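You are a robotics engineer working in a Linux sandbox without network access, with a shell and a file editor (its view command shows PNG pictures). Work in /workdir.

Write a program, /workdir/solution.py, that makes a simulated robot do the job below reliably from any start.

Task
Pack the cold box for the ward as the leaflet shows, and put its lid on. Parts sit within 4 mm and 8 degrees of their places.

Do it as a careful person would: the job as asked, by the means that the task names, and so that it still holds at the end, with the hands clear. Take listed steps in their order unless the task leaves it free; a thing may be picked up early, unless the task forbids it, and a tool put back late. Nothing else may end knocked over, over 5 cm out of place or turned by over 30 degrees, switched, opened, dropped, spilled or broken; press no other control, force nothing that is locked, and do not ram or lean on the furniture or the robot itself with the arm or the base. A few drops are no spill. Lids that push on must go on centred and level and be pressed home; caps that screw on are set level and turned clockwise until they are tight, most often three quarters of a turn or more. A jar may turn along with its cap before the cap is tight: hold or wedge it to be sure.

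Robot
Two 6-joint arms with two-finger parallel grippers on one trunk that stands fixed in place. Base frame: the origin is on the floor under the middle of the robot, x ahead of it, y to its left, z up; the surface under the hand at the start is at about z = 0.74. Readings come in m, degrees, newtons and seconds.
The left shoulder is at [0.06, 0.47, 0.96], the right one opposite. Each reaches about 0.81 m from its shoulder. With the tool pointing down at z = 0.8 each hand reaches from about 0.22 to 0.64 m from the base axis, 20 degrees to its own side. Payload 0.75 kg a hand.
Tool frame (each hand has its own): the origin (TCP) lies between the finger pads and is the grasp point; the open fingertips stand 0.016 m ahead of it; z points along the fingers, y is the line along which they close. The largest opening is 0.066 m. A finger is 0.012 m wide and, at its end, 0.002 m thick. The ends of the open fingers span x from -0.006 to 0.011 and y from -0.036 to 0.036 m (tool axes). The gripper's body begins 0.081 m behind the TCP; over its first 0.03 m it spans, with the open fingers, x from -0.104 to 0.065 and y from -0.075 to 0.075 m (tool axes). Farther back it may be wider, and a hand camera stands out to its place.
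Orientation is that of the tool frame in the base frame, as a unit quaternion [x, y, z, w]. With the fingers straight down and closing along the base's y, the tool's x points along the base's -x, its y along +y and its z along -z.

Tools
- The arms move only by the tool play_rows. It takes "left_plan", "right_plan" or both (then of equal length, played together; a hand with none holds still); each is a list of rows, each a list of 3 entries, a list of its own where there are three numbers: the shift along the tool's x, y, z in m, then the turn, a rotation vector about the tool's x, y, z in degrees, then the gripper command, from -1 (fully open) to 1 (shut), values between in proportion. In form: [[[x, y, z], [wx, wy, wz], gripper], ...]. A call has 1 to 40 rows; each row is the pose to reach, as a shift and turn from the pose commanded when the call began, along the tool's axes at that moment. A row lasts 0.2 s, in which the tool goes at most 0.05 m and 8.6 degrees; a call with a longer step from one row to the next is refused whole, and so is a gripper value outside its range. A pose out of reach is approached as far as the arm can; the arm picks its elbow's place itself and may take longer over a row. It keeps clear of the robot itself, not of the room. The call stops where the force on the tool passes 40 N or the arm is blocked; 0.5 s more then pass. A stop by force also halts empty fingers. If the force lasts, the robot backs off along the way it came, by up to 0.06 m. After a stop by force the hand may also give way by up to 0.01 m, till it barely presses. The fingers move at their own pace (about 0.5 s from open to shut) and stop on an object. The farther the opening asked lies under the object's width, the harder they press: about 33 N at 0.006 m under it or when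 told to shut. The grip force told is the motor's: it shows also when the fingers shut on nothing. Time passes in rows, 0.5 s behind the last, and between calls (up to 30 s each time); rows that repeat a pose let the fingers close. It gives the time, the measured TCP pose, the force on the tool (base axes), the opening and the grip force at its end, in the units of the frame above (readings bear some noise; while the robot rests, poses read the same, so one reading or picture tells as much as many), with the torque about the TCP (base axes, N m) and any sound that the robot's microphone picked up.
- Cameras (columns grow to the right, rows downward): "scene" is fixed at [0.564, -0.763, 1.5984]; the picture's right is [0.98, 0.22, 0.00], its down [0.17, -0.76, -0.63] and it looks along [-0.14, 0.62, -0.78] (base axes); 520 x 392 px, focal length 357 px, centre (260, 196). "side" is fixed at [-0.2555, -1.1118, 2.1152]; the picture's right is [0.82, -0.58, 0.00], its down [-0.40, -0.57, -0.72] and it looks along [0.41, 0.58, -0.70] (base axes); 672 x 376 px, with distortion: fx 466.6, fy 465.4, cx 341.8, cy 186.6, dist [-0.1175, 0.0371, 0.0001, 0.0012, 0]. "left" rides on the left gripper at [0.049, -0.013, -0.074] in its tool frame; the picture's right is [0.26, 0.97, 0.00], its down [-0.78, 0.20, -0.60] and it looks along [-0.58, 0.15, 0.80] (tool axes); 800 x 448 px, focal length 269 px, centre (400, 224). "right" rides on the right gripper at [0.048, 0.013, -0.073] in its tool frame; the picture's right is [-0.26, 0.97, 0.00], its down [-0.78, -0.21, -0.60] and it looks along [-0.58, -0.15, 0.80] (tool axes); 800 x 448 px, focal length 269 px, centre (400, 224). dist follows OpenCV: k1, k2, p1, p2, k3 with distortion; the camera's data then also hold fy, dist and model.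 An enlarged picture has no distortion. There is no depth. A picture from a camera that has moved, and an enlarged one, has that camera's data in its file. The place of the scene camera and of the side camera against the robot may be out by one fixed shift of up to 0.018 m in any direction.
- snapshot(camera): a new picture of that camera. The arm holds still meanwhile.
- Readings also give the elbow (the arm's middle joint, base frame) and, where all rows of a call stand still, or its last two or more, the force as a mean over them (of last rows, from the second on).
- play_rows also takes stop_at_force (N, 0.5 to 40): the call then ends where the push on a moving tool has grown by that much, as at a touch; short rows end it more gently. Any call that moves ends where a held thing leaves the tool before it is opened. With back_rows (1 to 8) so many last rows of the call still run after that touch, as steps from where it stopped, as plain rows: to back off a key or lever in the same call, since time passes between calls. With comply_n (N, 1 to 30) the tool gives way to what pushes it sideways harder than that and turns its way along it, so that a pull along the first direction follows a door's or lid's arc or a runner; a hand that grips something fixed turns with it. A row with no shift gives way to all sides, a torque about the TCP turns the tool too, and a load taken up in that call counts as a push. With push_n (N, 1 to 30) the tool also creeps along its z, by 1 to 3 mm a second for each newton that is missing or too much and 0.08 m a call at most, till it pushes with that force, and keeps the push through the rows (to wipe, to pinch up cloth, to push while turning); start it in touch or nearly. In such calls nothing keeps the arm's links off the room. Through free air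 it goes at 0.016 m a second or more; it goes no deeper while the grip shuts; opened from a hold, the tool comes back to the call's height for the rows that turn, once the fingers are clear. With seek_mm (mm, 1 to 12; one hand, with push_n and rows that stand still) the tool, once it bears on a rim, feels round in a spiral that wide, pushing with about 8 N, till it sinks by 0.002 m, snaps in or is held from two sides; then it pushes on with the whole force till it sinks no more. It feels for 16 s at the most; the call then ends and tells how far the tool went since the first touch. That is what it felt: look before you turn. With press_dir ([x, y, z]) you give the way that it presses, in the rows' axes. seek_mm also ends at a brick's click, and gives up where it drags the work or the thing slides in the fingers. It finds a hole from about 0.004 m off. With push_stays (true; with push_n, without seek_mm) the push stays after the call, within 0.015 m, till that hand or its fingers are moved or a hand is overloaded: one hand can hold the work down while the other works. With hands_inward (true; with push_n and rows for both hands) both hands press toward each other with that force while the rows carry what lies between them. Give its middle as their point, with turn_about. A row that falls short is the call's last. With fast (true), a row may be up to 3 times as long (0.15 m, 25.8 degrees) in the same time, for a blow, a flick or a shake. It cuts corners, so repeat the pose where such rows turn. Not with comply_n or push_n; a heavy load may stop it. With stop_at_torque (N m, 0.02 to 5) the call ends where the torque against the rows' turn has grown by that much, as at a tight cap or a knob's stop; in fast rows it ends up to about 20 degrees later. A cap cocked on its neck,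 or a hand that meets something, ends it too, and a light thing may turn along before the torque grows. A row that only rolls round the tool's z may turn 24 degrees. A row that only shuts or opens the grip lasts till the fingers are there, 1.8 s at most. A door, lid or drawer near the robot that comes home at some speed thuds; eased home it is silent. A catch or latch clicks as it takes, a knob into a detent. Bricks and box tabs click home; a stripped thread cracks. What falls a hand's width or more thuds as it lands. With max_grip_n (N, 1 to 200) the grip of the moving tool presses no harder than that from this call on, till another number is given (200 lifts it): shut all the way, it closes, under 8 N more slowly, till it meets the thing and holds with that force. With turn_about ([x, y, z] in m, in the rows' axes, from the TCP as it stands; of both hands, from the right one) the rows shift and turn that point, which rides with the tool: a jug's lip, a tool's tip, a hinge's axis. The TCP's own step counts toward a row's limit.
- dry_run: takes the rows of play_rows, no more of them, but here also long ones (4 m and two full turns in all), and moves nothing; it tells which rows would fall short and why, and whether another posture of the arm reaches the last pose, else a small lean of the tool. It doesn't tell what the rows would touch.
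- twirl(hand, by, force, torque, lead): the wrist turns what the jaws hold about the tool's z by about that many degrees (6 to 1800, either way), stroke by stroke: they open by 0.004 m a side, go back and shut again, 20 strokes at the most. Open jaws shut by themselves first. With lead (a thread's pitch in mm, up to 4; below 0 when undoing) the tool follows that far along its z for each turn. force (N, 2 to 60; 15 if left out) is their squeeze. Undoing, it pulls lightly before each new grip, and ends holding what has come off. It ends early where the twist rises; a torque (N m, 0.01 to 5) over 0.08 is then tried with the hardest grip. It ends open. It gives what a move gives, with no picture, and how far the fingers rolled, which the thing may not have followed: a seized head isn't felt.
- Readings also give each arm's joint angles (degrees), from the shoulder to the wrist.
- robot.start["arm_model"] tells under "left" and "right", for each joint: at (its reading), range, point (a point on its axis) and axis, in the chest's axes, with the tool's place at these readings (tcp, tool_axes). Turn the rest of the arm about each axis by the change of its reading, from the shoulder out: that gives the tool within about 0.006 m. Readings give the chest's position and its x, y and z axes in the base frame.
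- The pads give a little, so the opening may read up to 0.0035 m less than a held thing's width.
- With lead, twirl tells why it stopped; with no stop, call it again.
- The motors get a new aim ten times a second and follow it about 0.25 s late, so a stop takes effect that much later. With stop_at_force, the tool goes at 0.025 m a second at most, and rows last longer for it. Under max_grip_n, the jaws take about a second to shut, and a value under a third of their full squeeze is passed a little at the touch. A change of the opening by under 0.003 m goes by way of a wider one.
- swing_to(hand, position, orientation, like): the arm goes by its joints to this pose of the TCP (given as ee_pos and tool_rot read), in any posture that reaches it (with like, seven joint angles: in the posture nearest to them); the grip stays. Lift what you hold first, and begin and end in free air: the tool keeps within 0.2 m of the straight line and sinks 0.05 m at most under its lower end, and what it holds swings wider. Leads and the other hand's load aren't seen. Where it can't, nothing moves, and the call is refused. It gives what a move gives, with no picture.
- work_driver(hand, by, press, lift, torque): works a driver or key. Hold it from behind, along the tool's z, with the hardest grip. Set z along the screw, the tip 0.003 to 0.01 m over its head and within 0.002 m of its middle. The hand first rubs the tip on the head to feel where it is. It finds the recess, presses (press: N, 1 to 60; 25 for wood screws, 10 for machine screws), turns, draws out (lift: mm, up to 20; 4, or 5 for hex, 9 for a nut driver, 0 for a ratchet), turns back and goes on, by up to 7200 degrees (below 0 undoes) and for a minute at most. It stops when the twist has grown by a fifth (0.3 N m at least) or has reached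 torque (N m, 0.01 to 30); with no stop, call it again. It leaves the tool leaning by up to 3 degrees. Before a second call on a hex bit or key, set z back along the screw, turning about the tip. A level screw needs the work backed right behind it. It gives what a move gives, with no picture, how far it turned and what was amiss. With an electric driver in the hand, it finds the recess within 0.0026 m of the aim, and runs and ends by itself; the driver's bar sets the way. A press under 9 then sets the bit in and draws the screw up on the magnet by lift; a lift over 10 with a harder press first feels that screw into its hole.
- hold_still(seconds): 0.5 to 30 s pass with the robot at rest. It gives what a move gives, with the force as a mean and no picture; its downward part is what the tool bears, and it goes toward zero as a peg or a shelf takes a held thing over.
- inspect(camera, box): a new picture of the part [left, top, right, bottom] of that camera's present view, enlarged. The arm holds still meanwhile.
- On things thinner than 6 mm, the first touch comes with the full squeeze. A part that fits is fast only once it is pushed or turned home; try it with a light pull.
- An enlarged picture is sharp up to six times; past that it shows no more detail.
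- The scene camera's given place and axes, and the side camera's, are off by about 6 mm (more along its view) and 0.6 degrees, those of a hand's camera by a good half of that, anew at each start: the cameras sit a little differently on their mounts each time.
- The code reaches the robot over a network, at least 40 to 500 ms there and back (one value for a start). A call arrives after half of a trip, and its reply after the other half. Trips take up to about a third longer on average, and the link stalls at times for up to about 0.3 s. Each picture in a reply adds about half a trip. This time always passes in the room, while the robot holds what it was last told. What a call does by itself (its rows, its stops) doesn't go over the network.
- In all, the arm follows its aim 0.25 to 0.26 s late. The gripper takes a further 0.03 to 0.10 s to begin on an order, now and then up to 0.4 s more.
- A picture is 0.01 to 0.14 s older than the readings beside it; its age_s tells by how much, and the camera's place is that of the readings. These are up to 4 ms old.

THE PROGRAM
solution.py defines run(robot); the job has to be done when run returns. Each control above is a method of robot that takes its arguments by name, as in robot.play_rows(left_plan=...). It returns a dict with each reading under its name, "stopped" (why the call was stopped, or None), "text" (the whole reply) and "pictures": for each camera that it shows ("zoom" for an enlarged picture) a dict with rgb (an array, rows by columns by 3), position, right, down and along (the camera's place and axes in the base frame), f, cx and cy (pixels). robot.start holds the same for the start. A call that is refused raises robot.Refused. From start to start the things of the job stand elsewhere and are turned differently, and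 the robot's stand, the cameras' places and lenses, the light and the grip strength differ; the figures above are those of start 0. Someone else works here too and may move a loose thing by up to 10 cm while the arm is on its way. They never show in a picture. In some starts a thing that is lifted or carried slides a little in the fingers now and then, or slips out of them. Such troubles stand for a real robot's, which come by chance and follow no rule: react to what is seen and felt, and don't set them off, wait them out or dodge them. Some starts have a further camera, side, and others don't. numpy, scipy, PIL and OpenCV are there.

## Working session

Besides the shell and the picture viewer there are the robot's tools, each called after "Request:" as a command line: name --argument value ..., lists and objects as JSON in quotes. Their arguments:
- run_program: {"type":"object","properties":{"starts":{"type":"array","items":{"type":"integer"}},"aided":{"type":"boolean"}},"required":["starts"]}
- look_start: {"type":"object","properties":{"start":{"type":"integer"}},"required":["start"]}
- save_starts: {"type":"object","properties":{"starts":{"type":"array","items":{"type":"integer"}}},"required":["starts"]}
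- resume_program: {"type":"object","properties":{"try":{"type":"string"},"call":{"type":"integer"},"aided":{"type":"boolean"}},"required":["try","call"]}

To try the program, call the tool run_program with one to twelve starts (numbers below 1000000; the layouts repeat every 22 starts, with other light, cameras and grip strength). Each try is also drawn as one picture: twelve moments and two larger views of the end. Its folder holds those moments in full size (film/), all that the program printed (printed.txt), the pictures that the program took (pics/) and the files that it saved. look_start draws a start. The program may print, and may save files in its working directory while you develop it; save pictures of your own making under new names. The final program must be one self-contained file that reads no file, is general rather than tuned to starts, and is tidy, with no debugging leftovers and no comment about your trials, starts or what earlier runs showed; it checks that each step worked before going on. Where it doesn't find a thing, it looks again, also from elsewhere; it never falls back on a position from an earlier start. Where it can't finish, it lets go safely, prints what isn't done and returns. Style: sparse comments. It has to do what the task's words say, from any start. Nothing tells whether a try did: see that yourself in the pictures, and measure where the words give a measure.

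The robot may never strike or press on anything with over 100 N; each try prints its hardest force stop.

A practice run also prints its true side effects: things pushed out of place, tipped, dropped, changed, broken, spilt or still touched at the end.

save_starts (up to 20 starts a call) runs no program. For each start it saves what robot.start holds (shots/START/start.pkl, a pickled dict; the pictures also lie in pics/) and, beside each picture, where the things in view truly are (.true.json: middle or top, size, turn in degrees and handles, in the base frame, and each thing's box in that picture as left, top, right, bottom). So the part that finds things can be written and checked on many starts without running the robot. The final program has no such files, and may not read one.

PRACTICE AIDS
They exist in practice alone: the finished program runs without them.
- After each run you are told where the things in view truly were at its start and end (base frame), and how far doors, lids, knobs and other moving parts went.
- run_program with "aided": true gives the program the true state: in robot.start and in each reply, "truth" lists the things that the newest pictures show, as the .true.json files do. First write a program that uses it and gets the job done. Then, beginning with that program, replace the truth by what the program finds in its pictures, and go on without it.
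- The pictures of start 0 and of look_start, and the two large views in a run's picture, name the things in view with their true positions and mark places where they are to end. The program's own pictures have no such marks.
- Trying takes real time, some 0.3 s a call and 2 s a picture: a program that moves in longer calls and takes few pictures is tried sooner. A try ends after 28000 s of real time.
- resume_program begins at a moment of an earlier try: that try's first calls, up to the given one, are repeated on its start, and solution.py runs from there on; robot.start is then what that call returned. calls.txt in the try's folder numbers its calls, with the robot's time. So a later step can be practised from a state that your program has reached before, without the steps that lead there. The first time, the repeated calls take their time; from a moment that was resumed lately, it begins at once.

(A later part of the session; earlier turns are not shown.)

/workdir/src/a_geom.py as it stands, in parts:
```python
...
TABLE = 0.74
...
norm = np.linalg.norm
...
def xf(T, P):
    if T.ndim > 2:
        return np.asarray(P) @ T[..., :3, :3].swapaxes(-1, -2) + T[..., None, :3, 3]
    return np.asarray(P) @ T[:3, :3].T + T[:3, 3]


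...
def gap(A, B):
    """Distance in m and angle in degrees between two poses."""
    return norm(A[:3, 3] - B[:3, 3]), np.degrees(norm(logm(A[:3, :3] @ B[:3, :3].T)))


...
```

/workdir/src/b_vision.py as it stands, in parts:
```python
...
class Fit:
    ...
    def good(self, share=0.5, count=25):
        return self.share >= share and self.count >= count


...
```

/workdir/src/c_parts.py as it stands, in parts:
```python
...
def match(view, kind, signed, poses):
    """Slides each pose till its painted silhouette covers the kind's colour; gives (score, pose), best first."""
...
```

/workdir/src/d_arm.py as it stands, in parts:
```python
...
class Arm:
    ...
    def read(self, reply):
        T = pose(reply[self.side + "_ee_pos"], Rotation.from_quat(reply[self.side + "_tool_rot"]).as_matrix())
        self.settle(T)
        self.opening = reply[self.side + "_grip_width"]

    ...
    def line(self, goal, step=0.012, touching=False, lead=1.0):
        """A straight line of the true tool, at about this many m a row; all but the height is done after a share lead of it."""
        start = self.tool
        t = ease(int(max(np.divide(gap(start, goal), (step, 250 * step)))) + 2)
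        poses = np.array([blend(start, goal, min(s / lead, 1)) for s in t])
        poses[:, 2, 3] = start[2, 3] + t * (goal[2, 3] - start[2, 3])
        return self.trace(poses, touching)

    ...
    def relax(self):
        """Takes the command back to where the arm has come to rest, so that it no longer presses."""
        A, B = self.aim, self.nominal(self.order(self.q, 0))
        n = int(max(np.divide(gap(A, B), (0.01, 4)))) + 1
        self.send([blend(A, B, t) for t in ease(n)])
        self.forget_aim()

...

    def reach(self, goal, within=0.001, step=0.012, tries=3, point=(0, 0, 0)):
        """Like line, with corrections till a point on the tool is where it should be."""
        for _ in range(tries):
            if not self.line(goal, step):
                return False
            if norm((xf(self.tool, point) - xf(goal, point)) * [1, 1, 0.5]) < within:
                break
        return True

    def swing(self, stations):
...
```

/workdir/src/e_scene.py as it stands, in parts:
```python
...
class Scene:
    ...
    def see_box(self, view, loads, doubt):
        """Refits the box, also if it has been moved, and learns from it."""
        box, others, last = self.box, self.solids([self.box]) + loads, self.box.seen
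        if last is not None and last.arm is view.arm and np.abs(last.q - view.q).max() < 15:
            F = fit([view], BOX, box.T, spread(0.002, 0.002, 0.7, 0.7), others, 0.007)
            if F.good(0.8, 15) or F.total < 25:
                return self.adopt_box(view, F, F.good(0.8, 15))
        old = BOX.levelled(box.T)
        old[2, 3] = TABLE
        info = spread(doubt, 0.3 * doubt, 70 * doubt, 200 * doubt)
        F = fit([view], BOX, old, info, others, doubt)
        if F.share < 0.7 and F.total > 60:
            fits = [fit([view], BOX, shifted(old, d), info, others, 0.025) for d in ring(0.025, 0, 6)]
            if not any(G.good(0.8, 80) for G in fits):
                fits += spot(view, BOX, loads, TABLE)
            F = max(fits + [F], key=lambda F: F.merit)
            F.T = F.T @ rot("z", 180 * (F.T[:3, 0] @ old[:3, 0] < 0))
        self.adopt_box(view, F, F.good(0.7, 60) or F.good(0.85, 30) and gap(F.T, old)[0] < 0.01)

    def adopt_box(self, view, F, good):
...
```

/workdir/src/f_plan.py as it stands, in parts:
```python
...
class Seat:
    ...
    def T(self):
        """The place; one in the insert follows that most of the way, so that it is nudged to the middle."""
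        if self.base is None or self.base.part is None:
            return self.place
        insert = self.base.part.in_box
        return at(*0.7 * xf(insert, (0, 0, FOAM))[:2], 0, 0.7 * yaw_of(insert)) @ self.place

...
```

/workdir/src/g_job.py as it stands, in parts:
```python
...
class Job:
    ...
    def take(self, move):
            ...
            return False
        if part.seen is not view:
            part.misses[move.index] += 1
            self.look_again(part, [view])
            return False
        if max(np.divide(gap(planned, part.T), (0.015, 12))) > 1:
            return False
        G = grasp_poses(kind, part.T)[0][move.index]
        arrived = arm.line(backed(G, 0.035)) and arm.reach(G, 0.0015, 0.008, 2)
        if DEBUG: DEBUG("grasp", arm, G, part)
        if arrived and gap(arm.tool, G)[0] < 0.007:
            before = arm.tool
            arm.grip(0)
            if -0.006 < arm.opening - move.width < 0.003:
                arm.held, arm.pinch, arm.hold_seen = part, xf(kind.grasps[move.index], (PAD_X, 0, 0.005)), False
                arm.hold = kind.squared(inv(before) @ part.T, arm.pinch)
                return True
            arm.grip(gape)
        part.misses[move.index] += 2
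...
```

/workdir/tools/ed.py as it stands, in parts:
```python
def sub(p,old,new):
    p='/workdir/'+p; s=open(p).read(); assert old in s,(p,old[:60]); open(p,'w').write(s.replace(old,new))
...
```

```bash
cd /workdir && python3 - <<'E'
import glob,re
import numpy as np
for d in sorted(glob.glob('/workdir/runs/02*_start*')):
    for l in open(d+'/debug.txt'):
        m=re.match(r' *(\d+) +box (\d+) ([\d.]+) \[(\S+) (\S+) (\S+) mm (\S+) (\S+) (\S+)',l)
        if m and np.hypot(float(m[4]),float(m[5]))>10 and float(m[3])>=.66: print(d[14:],l.strip())
E
cat src/b_vision.py
```

```text
020_start148 102    box 104 0.93 [30.5 22.9 -11.6 mm -1.2 -0.6 -0.3 deg]
020_start148 109    box 132 1.00 [-30.4 -23.7 11.6 mm 1.2 0.8 0.2 deg]
022_start142 23    box 117 0.71 [11.8 27.0 -0.6 mm 0.2 0.0 0.5 deg]
022_start142 28    box 300 1.00 [-70.9 8.3 0.4 mm -0.5 -0.2 0.2 deg]
022_start159 61    box 195 0.99 [-5.5 89.0 1.0 mm 0.6 -0.2 1.8 deg]


# ---------------------------------------------------------------- pictures

# Each colour is a stretch in the plane of log(R/G) and log(B/G), with its width.
COLOURS = {
    "blue": ((-0.12, 0.29), (-0.62, 0.52), 0.065),
    "cyan": ((-0.30, 0.10), (-0.72, 0.22), 0.035),
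    "board": ((-0.19, 0.15), (-0.33, 0.21), 0.035),
    "yellow": ((0.1, -0.48), (0.26, -2.2), 0.09),
    "pale yellow": ((0.075, -0.23), (0.12, -0.45), 0.05),
    "orange": ((0.27, -0.28), (0.67, -1.05), 0.11),
    "grey": ((-0.02, 0.02), (0.05, -0.04), 0.07),
}
BRIGHT = ("cyan", "yellow", "orange")
SHADES = {"foam": (0.0, 0.8), "dark": (0.0, 0.58), "black": (0.0, 0.42), "white": (0.55, 9.0)}


def chroma(rgb):
    L = np.log(rgb + 6.0)
    return L[..., 0] - L[..., 1], L[..., 2] - L[..., 1]


def white_point(rgb):
    """Tint and brightness of the light grey surfaces in a picture."""
    x = rgb[::4, ::4].reshape(-1, 3).astype(np.float32)
    c = np.stack(chroma(x), 1)
    grey = (x.max(1) > 90) & (np.abs(c).max(1) < 0.25)
    ok = grey & (x.max(1) < 245)
    if ok.sum() < 50:
        return np.array([0.0, -0.05, 150.0])
    return np.append(np.median(c[ok], 0), max(np.median(x[ok, 1]), 0.78 * np.percentile(x[grey, 1], 85)))


class View:
    def __init__(self, pic, T=None, white=None, blockers=()):
        self.rgb = np.asarray(pic["rgb"], np.float32)
        self.f, self.c = pic["f"], np.array([pic["cx"], pic["cy"]]) - 0.5
        self.T = camera_pose(pic) if T is None else T
        self.white = white_point(self.rgb) if white is None else white
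        self.blockers = list(blockers)
        self.size = np.array(self.rgb.shape[1::-1])
        self.smooth = cv2.GaussianBlur(self.rgb, (0, 0), 0.7)
        self.maps = {}

    @property
    def eye(self):
        return self.T[:3, 3]

    def project(self, P):
        Q = (np.asarray(P) - self.eye) @ self.T[:3, :3]
        return self.c + self.f * Q[..., :2] / np.maximum(Q[..., 2:], 1e-3)

    def depth(self, P):
        return (np.asarray(P) - self.eye) @ self.T[:3, 2]

    def rays(self, uv):
        d = (np.asarray(uv, float) - self.c) / self.f
        return np.concatenate([d, np.ones_like(d[..., :1])], -1) @ self.T[:3, :3].T

    def on_plane(self, uv, z):
        d = self.rays(uv)
        return self.eye + d * (z - self.eye[2]) / np.minimum(d[..., 2:], -1e-3)

    def inside(self, P, margin=3):
        uv = self.project(P)
        return (self.depth(P) > 0.02) & ((uv > margin) & (uv < self.size - 1 - margin)).all(-1)

    def sees(self, P, others=()):
        return self.inside(P) & ~hidden(self.eye, P, self.blockers + list(others))

    def likeness(self, rgb, name):
        """How much pixels look like one of the colours named, allowing for channels that are burnt out."""
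        out = [self.nearness(rgb, n) for n in name.split("|")]
        out += [self.nearness(rgb * (1 + np.clip(rgb - 225, 0, 25) / 80), n) for n in name.split("|") if n in BRIGHT]
        return np.max(out, 0)

    def nearness(self, rgb, name):
        u, v = chroma(rgb)
        if name == "glossy cyan":
            u, v = u - self.white[0], v - self.white[1]
            return np.clip((-u - 1.6 * v - 0.035 - 2 / (rgb[..., 1] + 6)) / 0.06, 0, 1) * (v > -0.06) * (u < -0.08)
        a, b, width = COLOURS.get(name, COLOURS["grey"])
        u, v, du, dv = u - self.white[0] - a[0], v - self.white[1] - a[1], b[0] - a[0], b[1] - a[1]
        t = np.clip((u * du + v * dv) / (du * du + dv * dv), 0, 1)
        light = rgb.max(-1) / self.white[2]
        if name in SHADES:
            width = width + 3.0 / (rgb[..., 1] + 6)
        p = np.exp(-((u - t * du) ** 2 + (v - t * dv) ** 2) / (2 * width ** 2))
        lo, hi = SHADES.get(name, (0.2, 9.0))
        return p * np.clip((light - lo) / 0.1 + 1, 0, 1) * np.clip((hi - light) / 0.1, 0, 1)

    def colour(self, name):
        if name not in self.maps:
            self.maps[name] = self.likeness(self.smooth, name).astype(np.float32)
        return self.maps[name]

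    def share(self, name, P, least=0.3):
        """The share of the points at which the picture has this colour."""
        return (sample(self.colour(name), self.project(P)) > least).mean()


def camera_pose(pic):
    U, _, V = np.linalg.svd(np.stack([pic["right"], pic["down"], pic["along"]], 1))
    return pose(pic["position"], U @ V)


def sample(image, uv):
    uv = np.asarray(uv, np.float32)
    flat = uv.reshape(-1, uv.shape[-2], 2)
    out = cv2.remap(image, flat, None, cv2.INTER_LINEAR, borderMode=cv2.BORDER_REPLICATE)
    return out.reshape(uv.shape[:-1] + image.shape[2:])


# ---------------------------------------------------------------- fitting shapes to edges

class Edge:
    """The outline of a convex part, or a closed curve on a face (counter-clockwise about its normal)."""

    def __init__(self, points, inner, outer=None, normal=None, line=False, shade=0, extra=False, keep=None, glossy=False):
        self.points, self.inner, self.outer = np.asarray(points, float), inner, outer
        self.normal = None if normal is None else np.broadcast_to(np.asarray(normal, float), self.points.shape)
        self.line, self.shade, self.extra, self.keep, self.glossy = line, shade, extra, keep, glossy

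    def samples(self, view, T, spacing):
        """Points in the part's frame, their pixels and the outward normals in the picture."""
        order = np.arange(len(self.points))
        if self.normal is None:
            order = order[view.depth(xf(T, self.points)) > 0.005]
            if len(order) < 3:
                return np.zeros((0, 3)), np.zeros((0, 2)), np.zeros((0, 2))
            order = order[cv2.convexHull(view.project(xf(T, self.points[order])).astype(np.float32), returnPoints=False).ravel()[::-1]]
        A, source = subdivided(self.points[order])
        W, after = xf(T, A), np.roll(np.arange(len(A)), -1)
        uv, front = view.project(W), view.depth(W) > 0.005
        shown = np.clip(uv, 0, view.size)
        run = np.concatenate([[0], np.cumsum(norm(shown[after] - shown, axis=1) * (front & front[after]))])
        count = int(np.clip(run[-1] / spacing, 12, 220))
        s = (np.arange(count) + 0.5) * run[-1] / count
        k = np.clip(np.searchsorted(run, s) - 1, 0, len(A) - 1)
        P = A[k] + ((s - run[k]) / np.maximum(run[k + 1] - run[k], 1e-9))[:, None] * (A[after[k]] - A[k])
        d, sight = unit(uv[after[k]] - uv[k]), unit(xf(inv(T), view.eye) - P)
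        ok = front[k] & front[after[k]] & (self.keep is None or self.keep(P, sight))
        if self.normal is not None:
            ok &= (sight * self.normal[source[k]]).sum(1) > 0.15
        return P[ok], view.project(xf(T, P[ok])), np.stack([-d[ok, 1], d[ok, 0]], 1)


class Shape:
    def __init__(self, edges, solids, centre):
        self.edges, self.solids, self.centre = edges, solids, np.asarray(centre, float)


def find_steps(view, edge, uv, n, reach):
    """Offset along each normal at which the picture shows this edge, how clearly, and whether its colour spills over."""
    s = np.arange(-reach - 4, reach + 5.0)
    far = sample(view.smooth, uv[:, None] + np.arange(-reach - 4, reach + 15.0)[:, None] * n[:, None])
    C, spill = far[:, :len(s)], np.zeros(len(uv), bool)
    u, v = chroma(C)
    if edge.line:
        peak = cv2.GaussianBlur((C[..., 0] + C[..., 1]) / 2 - C[..., 2], (0, 0), 1.2, sigmaY=1e-3)[:, 3:-3]
        strength = np.maximum(peak[:, 1:-1], 0)
        score = np.clip(strength / 30, 0, 1) * np.clip((view.white[1] - v[:, 4:-4]) / 0.3, 0, 1)
    else:
        peak = norm(C[:, 4:-2] - C[:, 2:-4], axis=2)
        strength = peak[:, 1:-1]
        like = view.likeness(far if edge.glossy else C, edge.inner)
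        score = 1.0
        if edge.glossy:
            gain = np.cumsum(1.4 * like - 0.4, 1)
            ahead = np.max([gain[:, 6 + k:len(s) - 2 + k] for k in range(13)], 0) - gain[:, 6:len(s) - 2]
            score, spill, like = np.exp(-ahead / 1.5), like[:, reach + 7:reach + 10].mean(1) > 0.5, like[:, :len(s)]
        score = score * np.maximum(like[:, 2:-6], like[:, 1:-7])
        if edge.outer:
            score = score * view.likeness(C[:, 7:-1], edge.outer)
        elif not edge.shade:
            score = score * (1 - 0.9 * np.minimum(like[:, 8:], like[:, 6:-2]))
        if edge.shade:
            grey = C.mean(2)
            score = score * np.clip(edge.shade * (grey[:, 2:-6] - grey[:, 6:-2]) / (0.1 * grey[:, 4:-4] + 4), 0, 1)
        else:
            score = score * np.sqrt(np.clip(strength / (0.25 * C[:, 4:-4].mean(2) + 8), 0, 1))
        if edge.inner not in SHADES:
            strength = strength * np.hypot(u[:, 5:-3] - u[:, 3:-5], v[:, 5:-3] - v[:, 3:-5])
    a, b, c = peak[:, :-2], peak[:, 1:-1], peak[:, 2:]
    score = score * ((b >= a) & (b > c))
    rank = score * np.sqrt(strength) * np.exp(-0.5 * (s[4:-4] / (0.9 * reach)) ** 2)
    i, j = np.arange(len(uv)), rank.argmax(1)
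    a, b, c = a[i, j], b[i, j], c[i, j]
    return s[4 + j] + np.clip(0.5 * (a - c) / np.minimum(a - 2 * b + c, -1e-6), -1, 1), score[i, j], spill


def measure(view, shape, T, reach, others=(), spacing=4):
    """Visible edge points of a shape, where the picture shows them, their normals and weights."""
    solids = moved(T, shape.solids, -0.0017) + list(others)
    out = []
    for edge in shape.edges:
        P, uv, n = edge.samples(view, T, spacing)
        ok = view.sees(xf(T, P), solids)
        if ok.any():
            P, uv, n = P[ok], uv[ok], n[ok]
            offset, score, spill = find_steps(view, edge, uv, n, reach)
            if edge.glossy and edge.extra:
                score = score * (np.abs(unit(view.eye - xf(T, P)) @ T[:3, 0]) > 0.16)
            ok = (score > 0.2) | spill | (not edge.extra)
            out.append((P[ok], (uv + offset[:, None] * n)[ok], n[ok], 1.0 * (score[ok] > 0.2)))
    if not out:
        return np.zeros((0, 3)), np.zeros((0, 2)), np.zeros((0, 2)), np.zeros(0)
    return tuple(np.concatenate(x) for x in zip(*out))


class Fit:
    def __init__(self, T, count, total, info):
        self.T, self.count, self.total, self.info = T, count, total, info
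        self.share = count / max(total, 1)
        self.merit = count * self.share ** 2

    def good(self, share=0.5, count=25):
        return self.share >= share and self.count >= count


def spread(shift, height, tilt, yaw):
    """Information matrix of a pose that is known within so many m and degrees."""
    return np.diag(1 / np.array([shift, shift, height, *np.radians([tilt, tilt, yaw])]) ** 2)


def fit(views, shape, T, info, others=(), doubt=0.008, prior=None):
    """Pose of a shape that suits its edges in the views and a prior belief; T may be off by doubt."""
    prior = T if prior is None else prior
    widest = max(doubt * v.f / max(v.depth(xf(T, shape.centre)), 0.05) for v in views)
    for reach in [r for r in (40, 27, 18, 12, 8) if r < 1.25 * widest] + [5, 3, 3]:
        found = [(v,) + measure(v, shape, T, reach, others) for v in views]
        for _ in range(4):
            centre = xf(T, shape.centre)
            e = np.concatenate([centre - xf(prior, shape.centre), logm(T[:3, :3] @ prior[:3, :3].T)])
            H, g, count, total = info.copy(), -info @ e, 0, 0
            for view, P, target, n, w in found:
                W = xf(T, P)
                uv = view.project(W)
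                r = (n * (target - uv)).sum(1)
                dz = -(n * (uv - view.c)).sum(1, keepdims=True)
                G = np.hstack([n * view.f, dz]) @ view.T[:3, :3].T / view.depth(W)[:, None]
                J = np.hstack([G, np.cross(W - centre, G)])
                k = w / (1 + (r / (0.3 * reach)) ** 2) ** 2 / (0.5 * reach) ** 2
                H, g = H + (J.T * k) @ J, g + J.T @ (k * r)
                count, total = count + int(((np.abs(r) < 1.3) & (w > 0)).sum()), total + len(r)
            d = np.linalg.solve(H, g)
            R = expm(d[3:]) @ T[:3, :3]
            T = pose(centre + d[:3] - R @ shape.centre, R)
    return Fit(T, count, total, H - info)
```

```bash
cd /workdir && cat > /tmp/e2.py <<'E'
exec(open('/workdir/tools/ed.py').read())
sub('src/e_scene.py','''        self.adopt_box(view, F, F.good(0.7, 60) or F.good(0.85, 30) and gap(F.T, old)[0] < 0.01)
''','''        if gap(F.T, old)[0] < 0.012:
            self.adopt_box(view, F, F.good(0.7, 60) or F.good(0.85, 30))
        else:
            self.adopt_box(view, F, (F.good(0.7, 140) or F.good(0.8, 80)) and abs(F.T[2, 3] - TABLE) < 0.009)
''')
sub('src/d_arm.py','''        """Like line, with corrections till a point on the tool is where it should be."""
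        for _ in range(tries):
            if not self.line(goal, step):
                return False
            if norm((xf(self.tool, point) - xf(goal, point)) * [1, 1, 0.5]) < within:
                break
        return True
''','''        """Like line, with a correction; False if the hand is held up on the way."""
        for _ in range(2):
            if not self.line(goal, 0.008) or gap(self.tool, goal)[0] > 0.012:
                self.relax()
                return False
            if norm((self.tool - goal)[:3, 3] * [1, 1, 0.5]) < 0.0015:
                break
        return gap(self.tool, goal)[0] < 0.007
''')
sub('src/d_arm.py','def reach(self, goal, within=0.001, step=0.012, tries=3, point=(0, 0, 0)):','def reach(self, goal):')
sub('src/g_job.py','arm.reach(G, 0.0015, 0.008, 2)','arm.reach(G)')
sub('src/g_job.py','if arrived and gap(arm.tool, G)[0] < 0.007:','if arrived:')
E
python3 /tmp/e2.py; grep -n "reach(" src/*.py; ./mk.sh; python3 - <<'E'
import glob,re,numpy as np
E=[]
for d in sorted(glob.glob('/workdir/runs/02*_start*')):
    for l in open(d+'/debug.txt'):
        m=re.match(r' *(\d+) +grasp err \[(\S+) (\S+) (\S+) mm',l)
        if m: E.append(np.linalg.norm([float(m[i]) for i in (2,3,4)]))
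print(len(E),np.percentile(E,[50,90,97,99,100]))
E
```

```text
src/d_arm.py:215:    def reach(self, goal):
src/g_job.py:212:        arrived = arm.line(backed(G, 0.035)) and arm.reach(G)
385 [ 1.22065556  2.36769116  3.59736118  4.34124499 23.16246964]
```

Request:
run_program --starts '[220,221,222,223,224,225,226,227,228,229,230,231]'

```text
start 220: the program ran to its end; ended at 95 s after 44 calls; force stops 0; side effects: cold pack0 is still touched; picture: runs/023_start220/film.png
truly, at the start (base frame, m): cold box middle [0.468, -0.058, 0.79], turned -177.0 degrees; vial insert middle [0.568, 0.215, 0.782], turned -90.0 degrees; insulin vial middle [0.43, 0.162, 0.775], turned 93.0 degrees; insulin vial middle [0.555, 0.117, 0.775], turned 173.0 degrees; insulin vial middle [0.624, 0.361, 0.769], turned -68.0 degrees; temperature logger middle [0.545, 0.071, 0.77], turned 64.0 degrees; cool pack middle [0.505, -0.375, 0.783], turned -90.0 degrees; cool pack middle [0.505, -0.532, 0.777], turned 80.0 degrees; cold box lid middle [0.53, -0.269, 0.769], turned 0.0 degrees; cold dose board middle [0.525, 0.185, 0.749], turned -90.0 degrees; cool pack board middle [0.525, -0.325, 0.743], turned -90.0 degrees
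truly, at the end (base frame, m): cold box middle [0.349, -0.04, 0.79], turned -166.0 degrees; vial insert middle [0.568, 0.215, 0.782], turned -90.0 degrees; insulin vial middle [0.43, 0.162, 0.775], turned 93.0 degrees; insulin vial middle [0.555, 0.117, 0.775], turned 173.0 degrees; insulin vial middle [0.624, 0.361, 0.769], turned -68.0 degrees; temperature logger middle [0.545, 0.071, 0.77], turned 64.0 degrees; cool pack middle [0.277, -0.055, 0.886], turned -166.0 degrees; cool pack middle [0.505, -0.532, 0.777], turned 80.0 degrees; cold box lid middle [0.53, -0.269, 0.769], turned 0.0 degrees; cold dose board middle [0.525, 0.185, 0.749], turned -90.0 degrees; cool pack board middle [0.525, -0.325, 0.743], turned -90.0 degrees
Traceback (most recent call last):
  File "solution.py", line 2180, in run
    real_run(Recorder(robot))
    ~~~~~~~~^^^^^^^^^^^^^^^^^
  File "solution.py", line 2094, in run
    job.pack()
    ~~~~~~~~^^
  File "solution.py", line 2073, in pack
    self.carry_out(move)
    ~~~~~~~~~~~~~~^^^^^^
  File "solution.py", line 1882, in carry_out
    elif not self.seat(arm):
             ~~~~~~~~~^^^^^
  File "solution.py", line 1951, in seat
    if sight is not None and way.lower(sight):
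                             ~~~~~~~~~^^^^^^^
  File "solution.py", line 1689, in lower
    if all(self.enter(sight, *gate) for gate in self.seat.gates):
       ~~~^^^^^^^^^^^^^^^^^^^^^^^^^^^^^^^^^^^^^^^^^^^^^^^^^^^^^^
  File "solution.py", line 1689, in <genexpr>
    if all(self.enter(sight, *gate) for gate in self.seat.gates):
           ~~~~~~~~~~^^^^^^^^^^^^^^
  File "solution.py", line 1651, in enter
    if not self.align(sight, height, aside, allowed):
           ~~~~~~~~~~^^^^^^^^^^^^^^^^^^^^^^^^^^^^^^^
  File "solution.py", line 1642, in align
    if DEBUG: DEBUG("miss", self, aside, "align")
              ~~~~~^^^^^^^^^^^^^^^^^^^^^^^^^^^^^^
  File "solution.py", line 2136, in DEBUG
    say('  ',why,six(D),'%.1f'%(way.miss(aside)[0]*1e3),truth_rel(arm.held.kind,xf(arm.tool@arm.hold,(0,0,arm.held.kind.height/2))) if LOG[-1]['call']=='snapshot' else '')
                                                        ~~~~~~~~~^^^^^^^^^^^^^^^^^^^^^^^^^^^^^^^^^^^^^^^^^^^^^^^^^^^^^^^^^^^^^^^^^^
  File "solution.py", line 2112, in truth_rel
    b=[t for t in tr if t['name']=='cold box']; c=[t for t in tr if NAMES.get(t['name']) is kind]
                  ^^
TypeError: 'function' object is not iterable

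calls 44 t 94 cpu 17

start 221: the program ran to its end; ended at 113 s after 50 calls; force stops 0; side effects: cold pack0 is still touched; picture: runs/023_start221/film.png
truly, at the start (base frame, m): cold box middle [0.485, -0.087, 0.79], turned -173.0 degrees; vial insert middle [0.568, 0.215, 0.782], turned -90.0 degrees; insulin vial middle [0.614, 0.416, 0.769], turned 5.0 degrees; insulin vial middle [0.549, 0.069, 0.769], turned -83.0 degrees; insulin vial middle [0.364, 0.256, 0.769], turned 137.0 degrees; temperature logger middle [0.468, 0.061, 0.77], turned -69.0 degrees; cool pack middle [0.536, -0.551, 0.777], turned -49.0 degrees; cool pack middle [0.343, -0.282, 0.777], turned 165.0 degrees; cold box lid middle [0.53, -0.269, 0.769], turned 0.0 degrees; cold dose board middle [0.525, 0.185, 0.749], turned -90.0 degrees; cool pack board middle [0.525, -0.325, 0.743], turned -90.0 degrees
truly, at the end (base frame, m): cold box middle [0.348, -0.008, 0.79], turned -143.0 degrees; vial insert middle [0.568, 0.215, 0.782], turned -90.0 degrees; insulin vial middle [0.614, 0.416, 0.769], turned 5.0 degrees; insulin vial middle [0.549, 0.069, 0.769], turned -83.0 degrees; insulin vial middle [0.364, 0.256, 0.769], turned 137.0 degrees; temperature logger middle [0.468, 0.061, 0.77], turned -69.0 degrees; cool pack middle [0.288, -0.053, 0.887], turned 37.0 degrees; cool pack middle [0.343, -0.282, 0.777], turned 165.0 degrees; cold box lid middle [0.53, -0.269, 0.769], turned 0.0 degrees; cold dose board middle [0.525, 0.185, 0.749], turned -90.0 degrees; cool pack board middle [0.525, -0.325, 0.743], turned -90.0 degrees
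Traceback (most recent call last):
  File "solution.py", line 2180, in run
    real_run(Recorder(robot))
    ~~~~~~~~^^^^^^^^^^^^^^^^^
  File "solution.py", line 2094, in run
    job.pack()
    ~~~~~~~~^^
  File "solution.py", line 2073, in pack
    self.carry_out(move)
    ~~~~~~~~~~~~~~^^^^^^
  File "solution.py", line 1882, in carry_out
    elif not self.seat(arm):
             ~~~~~~~~~^^^^^
  File "solution.py", line 1951, in seat
    if sight is not None and way.lower(sight):
                             ~~~~~~~~~^^^^^^^
  File "solution.py", line 1689, in lower
    if all(self.enter(sight, *gate) for gate in self.seat.gates):
       ~~~^^^^^^^^^^^^^^^^^^^^^^^^^^^^^^^^^^^^^^^^^^^^^^^^^^^^^^
  File "solution.py", line 1689, in <genexpr>
    if all(self.enter(sight, *gate) for gate in self.seat.gates):
           ~~~~~~~~~~^^^^^^^^^^^^^^
  File "solution.py", line 1651, in enter
    if not self.align(sight, height, aside, allowed):
           ~~~~~~~~~~^^^^^^^^^^^^^^^^^^^^^^^^^^^^^^^
  File "solution.py", line 1642, in align
    if DEBUG: DEBUG("miss", self, aside, "align")
              ~~~~~^^^^^^^^^^^^^^^^^^^^^^^^^^^^^^
  File "solution.py", line 2136, in DEBUG
    say('  ',why,six(D),'%.1f'%(way.miss(aside)[0]*1e3),truth_rel(arm.held.kind,xf(arm.tool@arm.hold,(0,0,arm.held.kind.height/2))) if LOG[-1]['call']=='snapshot' else '')
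                                                        ~~~~~~~~~^^^^^^^^^^^^^^^^^^^^^^^^^^^^^^^^^^^^^^^^^^^^^^^^^^^^^^^^^^^^^^^^^^
  File "solution.py", line 2112, in truth_rel
    b=[t for t in tr if t['name']=='cold box']; c=[t for t in tr if NAMES.get(t['name']) is kind]
                  ^^
TypeError: 'function' object is not iterable

calls 50 t 112 cpu 16

start 222: the program ran to its end; ended at 172 s after 76 calls; force stops 0; side effects: cold pack0 is still touched; picture: runs/023_start222/film.png
truly, at the start (base frame, m): cold box middle [0.529, 0.055, 0.79], turned -89.0 degrees; vial insert middle [0.592, 0.326, 0.782], turned -9.0 degrees; insulin vial middle [0.335, 0.384, 0.769], turned 129.0 degrees; insulin vial middle [0.609, 0.202, 0.775], turned -49.0 degrees; insulin vial middle [0.376, -0.02, 0.769], turned -83.0 degrees; temperature logger middle [0.405, 0.04, 0.77], turned 38.0 degrees; cool pack middle [0.489, -0.43, 0.777], turned 126.0 degrees; cool pack middle [0.588, -0.352, 0.783], turned -7.0 degrees; cold box lid middle [0.53, -0.169, 0.769], turned 0.0 degrees; cool pack board middle [0.525, -0.225, 0.743], turned -90.0 degrees; cold dose board middle [0.525, 0.285, 0.749], turned -90.0 degrees
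truly, at the end (base frame, m): cold box middle [0.314, 0.009, 0.79], turned -101.0 degrees; vial insert middle [0.592, 0.326, 0.782], turned -9.0 degrees; insulin vial middle [0.335, 0.384, 0.769], turned 129.0 degrees; insulin vial middle [0.609, 0.202, 0.775], turned -49.0 degrees; insulin vial middle [0.345, -0.197, 0.769], turned -83.0 degrees; temperature logger middle [0.376, 0.239, 0.77], turned 89.0 degrees; cool pack middle [0.299, -0.063, 0.884], turned -101.0 degrees; cool pack middle [0.588, -0.352, 0.783], turned -7.0 degrees; cold box lid middle [0.53, -0.169, 0.769], turned 0.0 degrees; cool pack board middle [0.525, -0.225, 0.743], turned -90.0 degrees; cold dose board middle [0.525, 0.285, 0.749], turned -90.0 degrees
Traceback (most recent call last):
  File "solution.py", line 2180, in run
    real_run(Recorder(robot))
    ~~~~~~~~^^^^^^^^^^^^^^^^^
  File "solution.py", line 2094, in run
    job.pack()
    ~~~~~~~~^^
  File "solution.py", line 2073, in pack
    self.carry_out(move)
    ~~~~~~~~~~~~~~^^^^^^
  File "solution.py", line 1882, in carry_out
    elif not self.seat(arm):
             ~~~~~~~~~^^^^^
  File "solution.py", line 1951, in seat
    if sight is not None and way.lower(sight):
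                             ~~~~~~~~~^^^^^^^
  File "solution.py", line 1689, in lower
    if all(self.enter(sight, *gate) for gate in self.seat.gates):
       ~~~^^^^^^^^^^^^^^^^^^^^^^^^^^^^^^^^^^^^^^^^^^^^^^^^^^^^^^
  File "solution.py", line 1689, in <genexpr>
    if all(self.enter(sight, *gate) for gate in self.seat.gates):
           ~~~~~~~~~~^^^^^^^^^^^^^^
  File "solution.py", line 1651, in enter
    if not self.align(sight, height, aside, allowed):
           ~~~~~~~~~~^^^^^^^^^^^^^^^^^^^^^^^^^^^^^^^
  File "solution.py", line 1642, in align
    if DEBUG: DEBUG("miss", self, aside, "align")
              ~~~~~^^^^^^^^^^^^^^^^^^^^^^^^^^^^^^
  File "solution.py", line 2136, in DEBUG
    say('  ',why,six(D),'%.1f'%(way.miss(aside)[0]*1e3),truth_rel(arm.held.kind,xf(arm.tool@arm.hold,(0,0,arm.held.kind.height/2))) if LOG[-1]['call']=='snapshot' else '')
                                                        ~~~~~~~~~^^^^^^^^^^^^^^^^^^^^^^^^^^^^^^^^^^^^^^^^^^^^^^^^^^^^^^^^^^^^^^^^^^
  File "solution.py", line 2112, in truth_rel
    b=[t for t in tr if t['name']=='cold box']; c=[t for t in tr if NAMES.get(t['name']) is kind]
                  ^^
TypeError: 'function' object is not iterable

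calls 76 t 172 cpu 41

start 223: the program ran to its end; ended at 136 s after 59 calls; force stops 0; side effects: cold pack1 is still touched; picture: runs/023_start223/film.png
truly, at the start (base frame, m): cold box middle [0.575, 0.1, 0.79], turned -90.0 degrees; vial insert middle [0.647, 0.494, 0.776], turned 174.0 degrees; insulin vial middle [0.415, 0.403, 0.755], turned 83.0 degrees; insulin vial middle [0.421, 0.303, 0.769], turned 133.0 degrees; insulin vial middle [0.541, 0.252, 0.775], turned -155.0 degrees; temperature logger middle [0.447, 0.109, 0.77], turned 132.0 degrees; cool pack middle [0.405, -0.079, 0.777], turned 144.0 degrees; cool pack middle [0.521, -0.28, 0.783], turned -113.0 degrees; cold box lid middle [0.58, -0.119, 0.769], turned 0.0 degrees; cool pack board middle [0.575, -0.175, 0.743], turned -90.0 degrees; cold dose board middle [0.575, 0.335, 0.749], turned -90.0 degrees
truly, at the end (base frame, m): cold box middle [0.312, 0.05, 0.79], turned -102.0 degrees; vial insert middle [0.647, 0.494, 0.776], turned 174.0 degrees; insulin vial middle [0.415, 0.403, 0.755], turned 83.0 degrees; insulin vial middle [0.421, 0.303, 0.769], turned 133.0 degrees; insulin vial middle [0.541, 0.252, 0.775], turned -155.0 degrees; temperature logger middle [0.34, 0.281, 0.77], turned -121.0 degrees; cool pack middle [0.405, -0.079, 0.777], turned 144.0 degrees; cool pack middle [0.295, -0.023, 0.884], turned -103.0 degrees; cold box lid middle [0.58, -0.119, 0.769], turned 0.0 degrees; cool pack board middle [0.575, -0.175, 0.743], turned -90.0 degrees; cold dose board middle [0.575, 0.335, 0.749], turned -90.0 degrees
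Traceback (most recent call last):
  File "solution.py", line 2180, in run
    real_run(Recorder(robot))
    ~~~~~~~~^^^^^^^^^^^^^^^^^
  File "solution.py", line 2094, in run
    job.pack()
    ~~~~~~~~^^
  File "solution.py", line 2073, in pack
    self.carry_out(move)
    ~~~~~~~~~~~~~~^^^^^^
  File "solution.py", line 1882, in carry_out
    elif not self.seat(arm):
             ~~~~~~~~~^^^^^
  File "solution.py", line 1951, in seat
    if sight is not None and way.lower(sight):
                             ~~~~~~~~~^^^^^^^
  File "solution.py", line 1689, in lower
    if all(self.enter(sight, *gate) for gate in self.seat.gates):
       ~~~^^^^^^^^^^^^^^^^^^^^^^^^^^^^^^^^^^^^^^^^^^^^^^^^^^^^^^
  File "solution.py", line 1689, in <genexpr>
    if all(self.enter(sight, *gate) for gate in self.seat.gates):
           ~~~~~~~~~~^^^^^^^^^^^^^^
  File "solution.py", line 1651, in enter
    if not self.align(sight, height, aside, allowed):
           ~~~~~~~~~~^^^^^^^^^^^^^^^^^^^^^^^^^^^^^^^
  File "solution.py", line 1642, in align
    if DEBUG: DEBUG("miss", self, aside, "align")
              ~~~~~^^^^^^^^^^^^^^^^^^^^^^^^^^^^^^
  File "solution.py", line 2136, in DEBUG
    say('  ',why,six(D),'%.1f'%(way.miss(aside)[0]*1e3),truth_rel(arm.held.kind,xf(arm.tool@arm.hold,(0,0,arm.held.kind.height/2))) if LOG[-1]['call']=='snapshot' else '')
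                                                        ~~~~~~~~~^^^^^^^^^^^^^^^^^^^^^^^^^^^^^^^^^^^^^^^^^^^^^^^^^^^^^^^^^^^^^^^^^^
  File "solution.py", line 2112, in truth_rel
    b=[t for t in tr if t['name']=='cold box']; c=[t for t in tr if NAMES.get(t['name']) is kind]
                  ^^
TypeError: 'function' object is not iterable

calls 59 t 136 cpu 26

start 224: the program ran to its end; ended at 142 s after 61 calls; force stops 0; side effects: cold pack1 is still touched; cold pack1 does not stay where it was left; picture: runs/023_start224/film.png
truly, at the start (base frame, m): cold box middle [0.587, 0.051, 0.79], turned -176.0 degrees; vial insert middle [0.652, 0.267, 0.782], turned 85.0 degrees; insulin vial middle [0.459, 0.184, 0.769], turned -62.0 degrees; insulin vial middle [0.423, 0.433, 0.769], turned -125.0 degrees; insulin vial middle [0.394, 0.268, 0.769], turned 139.0 degrees; temperature logger middle [0.445, -0.014, 0.77], turned -16.0 degrees; cool pack middle [0.631, -0.235, 0.783], turned 166.0 degrees; cool pack middle [0.601, -0.429, 0.777], turned 75.0 degrees; cold box lid middle [0.464, -0.158, 0.769], turned 171.0 degrees; cool pack board middle [0.559, -0.233, 0.743], turned -90.0 degrees; cold dose board middle [0.589, 0.308, 0.749], turned -91.0 degrees
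truly, at the end (base frame, m): cold box middle [0.337, 0.044, 0.79], turned -161.0 degrees; vial insert middle [0.652, 0.267, 0.782], turned 85.0 degrees; insulin vial middle [0.459, 0.184, 0.769], turned -62.0 degrees; insulin vial middle [0.423, 0.433, 0.769], turned -125.0 degrees; insulin vial middle [0.394, 0.268, 0.769], turned 139.0 degrees; temperature logger middle [0.37, 0.201, 0.77], turned -179.0 degrees; cool pack middle [0.631, -0.235, 0.783], turned 166.0 degrees; cool pack middle [0.266, 0.018, 0.881], turned 19.0 degrees; cold box lid middle [0.464, -0.158, 0.769], turned 171.0 degrees; cold dose board middle [0.589, 0.308, 0.749], turned -91.0 degrees; cool pack board middle [0.559, -0.233, 0.743], turned -90.0 degrees
Traceback (most recent call last):
  File "solution.py", line 2180, in run
    real_run(Recorder(robot))
    ~~~~~~~~^^^^^^^^^^^^^^^^^
  File "solution.py", line 2094, in run
    job.pack()
    ~~~~~~~~^^
  File "solution.py", line 2073, in pack
    self.carry_out(move)
    ~~~~~~~~~~~~~~^^^^^^
  File "solution.py", line 1882, in carry_out
    elif not self.seat(arm):
             ~~~~~~~~~^^^^^
  File "solution.py", line 1951, in seat
    if sight is not None and way.lower(sight):
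                             ~~~~~~~~~^^^^^^^
  File "solution.py", line 1689, in lower
    if all(self.enter(sight, *gate) for gate in self.seat.gates):
       ~~~^^^^^^^^^^^^^^^^^^^^^^^^^^^^^^^^^^^^^^^^^^^^^^^^^^^^^^
  File "solution.py", line 1689, in <genexpr>
    if all(self.enter(sight, *gate) for gate in self.seat.gates):
           ~~~~~~~~~~^^^^^^^^^^^^^^
  File "solution.py", line 1651, in enter
    if not self.align(sight, height, aside, allowed):
           ~~~~~~~~~~^^^^^^^^^^^^^^^^^^^^^^^^^^^^^^^
  File "solution.py", line 1642, in align
    if DEBUG: DEBUG("miss", self, aside, "align")
              ~~~~~^^^^^^^^^^^^^^^^^^^^^^^^^^^^^^
  File "solution.py", line 2136, in DEBUG
    say('  ',why,six(D),'%.1f'%(way.miss(aside)[0]*1e3),truth_rel(arm.held.kind,xf(arm.tool@arm.hold,(0,0,arm.held.kind.height/2))) if LOG[-1]['call']=='snapshot' else '')
                                                        ~~~~~~~~~^^^^^^^^^^^^^^^^^^^^^^^^^^^^^^^^^^^^^^^^^^^^^^^^^^^^^^^^^^^^^^^^^^
  File "solution.py", line 2112, in truth_rel
    b=[t for t in tr if t['name']=='cold box']; c=[t for t in tr if NAMES.get(t['name']) is kind]
                  ^^
TypeError: 'function' object is not iterable

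calls 61 t 142 cpu 34

start 225: the program ran to its end; ended at 178 s after 75 calls; force stops 0; side effects: cold pack1 is still touched; picture: runs/023_start225/film.png
truly, at the start (base frame, m): cold box middle [0.575, 0.1, 0.79], turned -95.0 degrees; vial insert middle [0.642, 0.45, 0.781], turned 32.0 degrees; insulin vial middle [0.422, 0.382, 0.755], turned 88.0 degrees; insulin vial middle [0.433, 0.49, 0.769], turned -143.0 degrees; insulin vial middle [0.432, 0.115, 0.769], turned 126.0 degrees; temperature logger middle [0.446, 0.028, 0.77], turned 154.0 degrees; cool pack middle [0.634, -0.302, 0.783], turned 2.0 degrees; cool pack middle [0.54, -0.379, 0.777], turned -49.0 degrees; cold box lid middle [0.58, -0.119, 0.769], turned 0.0 degrees; cool pack board middle [0.575, -0.175, 0.743], turned -90.0 degrees; cold dose board middle [0.579, 0.336, 0.749], turned -88.0 degrees
truly, at the end (base frame, m): cold box middle [0.315, 0.004, 0.79], turned -93.0 degrees; vial insert middle [0.642, 0.45, 0.781], turned 32.0 degrees; insulin vial middle [0.422, 0.382, 0.755], turned 88.0 degrees; insulin vial middle [0.433, 0.49, 0.769], turned -143.0 degrees; insulin vial middle [0.41, 0.276, 0.769], turned 97.0 degrees; temperature logger middle [0.35, 0.277, 0.77], turned 59.0 degrees; cool pack middle [0.634, -0.302, 0.783], turned 2.0 degrees; cool pack middle [0.311, -0.069, 0.884], turned 87.0 degrees; cold box lid middle [0.58, -0.119, 0.769], turned 0.0 degrees; cool pack board middle [0.575, -0.175, 0.743], turned -90.0 degrees; cold dose board middle [0.579, 0.336, 0.749], turned -88.0 degrees
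Traceback (most recent call last):
  File "solution.py", line 2180, in run
    real_run(Recorder(robot))
    ~~~~~~~~^^^^^^^^^^^^^^^^^
  File "solution.py", line 2094, in run
    job.pack()
    ~~~~~~~~^^
  File "solution.py", line 2073, in pack
    self.carry_out(move)
    ~~~~~~~~~~~~~~^^^^^^
  File "solution.py", line 1882, in carry_out
    elif not self.seat(arm):
             ~~~~~~~~~^^^^^
  File "solution.py", line 1951, in seat
    if sight is not None and way.lower(sight):
                             ~~~~~~~~~^^^^^^^
  File "solution.py", line 1689, in lower
    if all(self.enter(sight, *gate) for gate in self.seat.gates):
       ~~~^^^^^^^^^^^^^^^^^^^^^^^^^^^^^^^^^^^^^^^^^^^^^^^^^^^^^^
  File "solution.py", line 1689, in <genexpr>
    if all(self.enter(sight, *gate) for gate in self.seat.gates):
           ~~~~~~~~~~^^^^^^^^^^^^^^
  File "solution.py", line 1651, in enter
    if not self.align(sight, height, aside, allowed):
           ~~~~~~~~~~^^^^^^^^^^^^^^^^^^^^^^^^^^^^^^^
  File "solution.py", line 1642, in align
    if DEBUG: DEBUG("miss", self, aside, "align")
              ~~~~~^^^^^^^^^^^^^^^^^^^^^^^^^^^^^^
  File "solution.py", line 2136, in DEBUG
    say('  ',why,six(D),'%.1f'%(way.miss(aside)[0]*1e3),truth_rel(arm.held.kind,xf(arm.tool@arm.hold,(0,0,arm.held.kind.height/2))) if LOG[-1]['call']=='snapshot' else '')
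                                                        ~~~~~~~~~^^^^^^^^^^^^^^^^^^^^^^^^^^^^^^^^^^^^^^^^^^^^^^^^^^^^^^^^^^^^^^^^^^
  File "solution.py", line 2112, in truth_rel
    b=[t for t in tr if t['name']=='cold box']; c=[t for t in tr if NAMES.get(t['name']) is kind]
                  ^^
TypeError: 'function' object is not iterable

calls 75 t 178 cpu 47

start 226: the program ran to its end; ended at 102 s after 46 calls; force stops 0; side effects: cold pack0 is still touched; cold pack0 does not stay where it was left; picture: runs/023_start226/film.png
truly, at the start (base frame, m): cold box middle [0.521, 0.14, 0.79], turned -178.0 degrees; vial insert middle [0.651, 0.406, 0.782], turned 66.0 degrees; insulin vial middle [0.369, 0.297, 0.769], turned 68.0 degrees; insulin vial middle [0.447, 0.318, 0.755], turned 93.0 degrees; insulin vial middle [0.676, 0.183, 0.769], turned 71.0 degrees; temperature logger middle [0.628, 0.293, 0.776], turned 10.0 degrees; cool pack middle [0.408, -0.053, 0.777], turned 150.0 degrees; cool pack middle [0.608, -0.257, 0.783], turned -115.0 degrees; cold box lid middle [0.58, -0.119, 0.769], turned 0.0 degrees; cold dose board middle [0.598, 0.334, 0.749], turned -88.0 degrees
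truly, at the end (base frame, m): cold box middle [0.329, 0.044, 0.79], turned -133.0 degrees; vial insert middle [0.651, 0.406, 0.782], turned 66.0 degrees; insulin vial middle [0.369, 0.297, 0.769], turned 68.0 degrees; insulin vial middle [0.447, 0.318, 0.755], turned 93.0 degrees; insulin vial middle [0.676, 0.183, 0.769], turned 71.0 degrees; temperature logger middle [0.628, 0.293, 0.776], turned 10.0 degrees; cool pack middle [0.279, -0.009, 0.885], turned -133.0 degrees; cool pack middle [0.608, -0.257, 0.783], turned -115.0 degrees; cold box lid middle [0.58, -0.119, 0.769], turned 0.0 degrees; cool pack board middle [0.575, -0.175, 0.743], turned -90.0 degrees; cold dose board middle [0.598, 0.334, 0.749], turned -88.0 degrees
Traceback (most recent call last):
  File "solution.py", line 2180, in run
    real_run(Recorder(robot))
    ~~~~~~~~^^^^^^^^^^^^^^^^^
  File "solution.py", line 2094, in run
    job.pack()
    ~~~~~~~~^^
  File "solution.py", line 2073, in pack
    self.carry_out(move)
    ~~~~~~~~~~~~~~^^^^^^
  File "solution.py", line 1882, in carry_out
    elif not self.seat(arm):
             ~~~~~~~~~^^^^^
  File "solution.py", line 1951, in seat
    if sight is not None and way.lower(sight):
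                             ~~~~~~~~~^^^^^^^
  File "solution.py", line 1689, in lower
    if all(self.enter(sight, *gate) for gate in self.seat.gates):
       ~~~^^^^^^^^^^^^^^^^^^^^^^^^^^^^^^^^^^^^^^^^^^^^^^^^^^^^^^
  File "solution.py", line 1689, in <genexpr>
    if all(self.enter(sight, *gate) for gate in self.seat.gates):
           ~~~~~~~~~~^^^^^^^^^^^^^^
  File "solution.py", line 1651, in enter
    if not self.align(sight, height, aside, allowed):
           ~~~~~~~~~~^^^^^^^^^^^^^^^^^^^^^^^^^^^^^^^
  File "solution.py", line 1642, in align
    if DEBUG: DEBUG("miss", self, aside, "align")
              ~~~~~^^^^^^^^^^^^^^^^^^^^^^^^^^^^^^
  File "solution.py", line 2136, in DEBUG
    say('  ',why,six(D),'%.1f'%(way.miss(aside)[0]*1e3),truth_rel(arm.held.kind,xf(arm.tool@arm.hold,(0,0,arm.held.kind.height/2))) if LOG[-1]['call']=='snapshot' else '')
                                                        ~~~~~~~~~^^^^^^^^^^^^^^^^^^^^^^^^^^^^^^^^^^^^^^^^^^^^^^^^^^^^^^^^^^^^^^^^^^
  File "solution.py", line 2112, in truth_rel
    b=[t for t in tr if t['name']=='cold box']; c=[t for t in tr if NAMES.get(t['name']) is kind]
                  ^^
TypeError: 'function' object is not iterable

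calls 46 t 102 cpu 19

start 227: the program ran to its end; ended at 149 s after 60 calls; force stops 0; side effects: cold pack1 is still touched; picture: runs/023_start227/film.png
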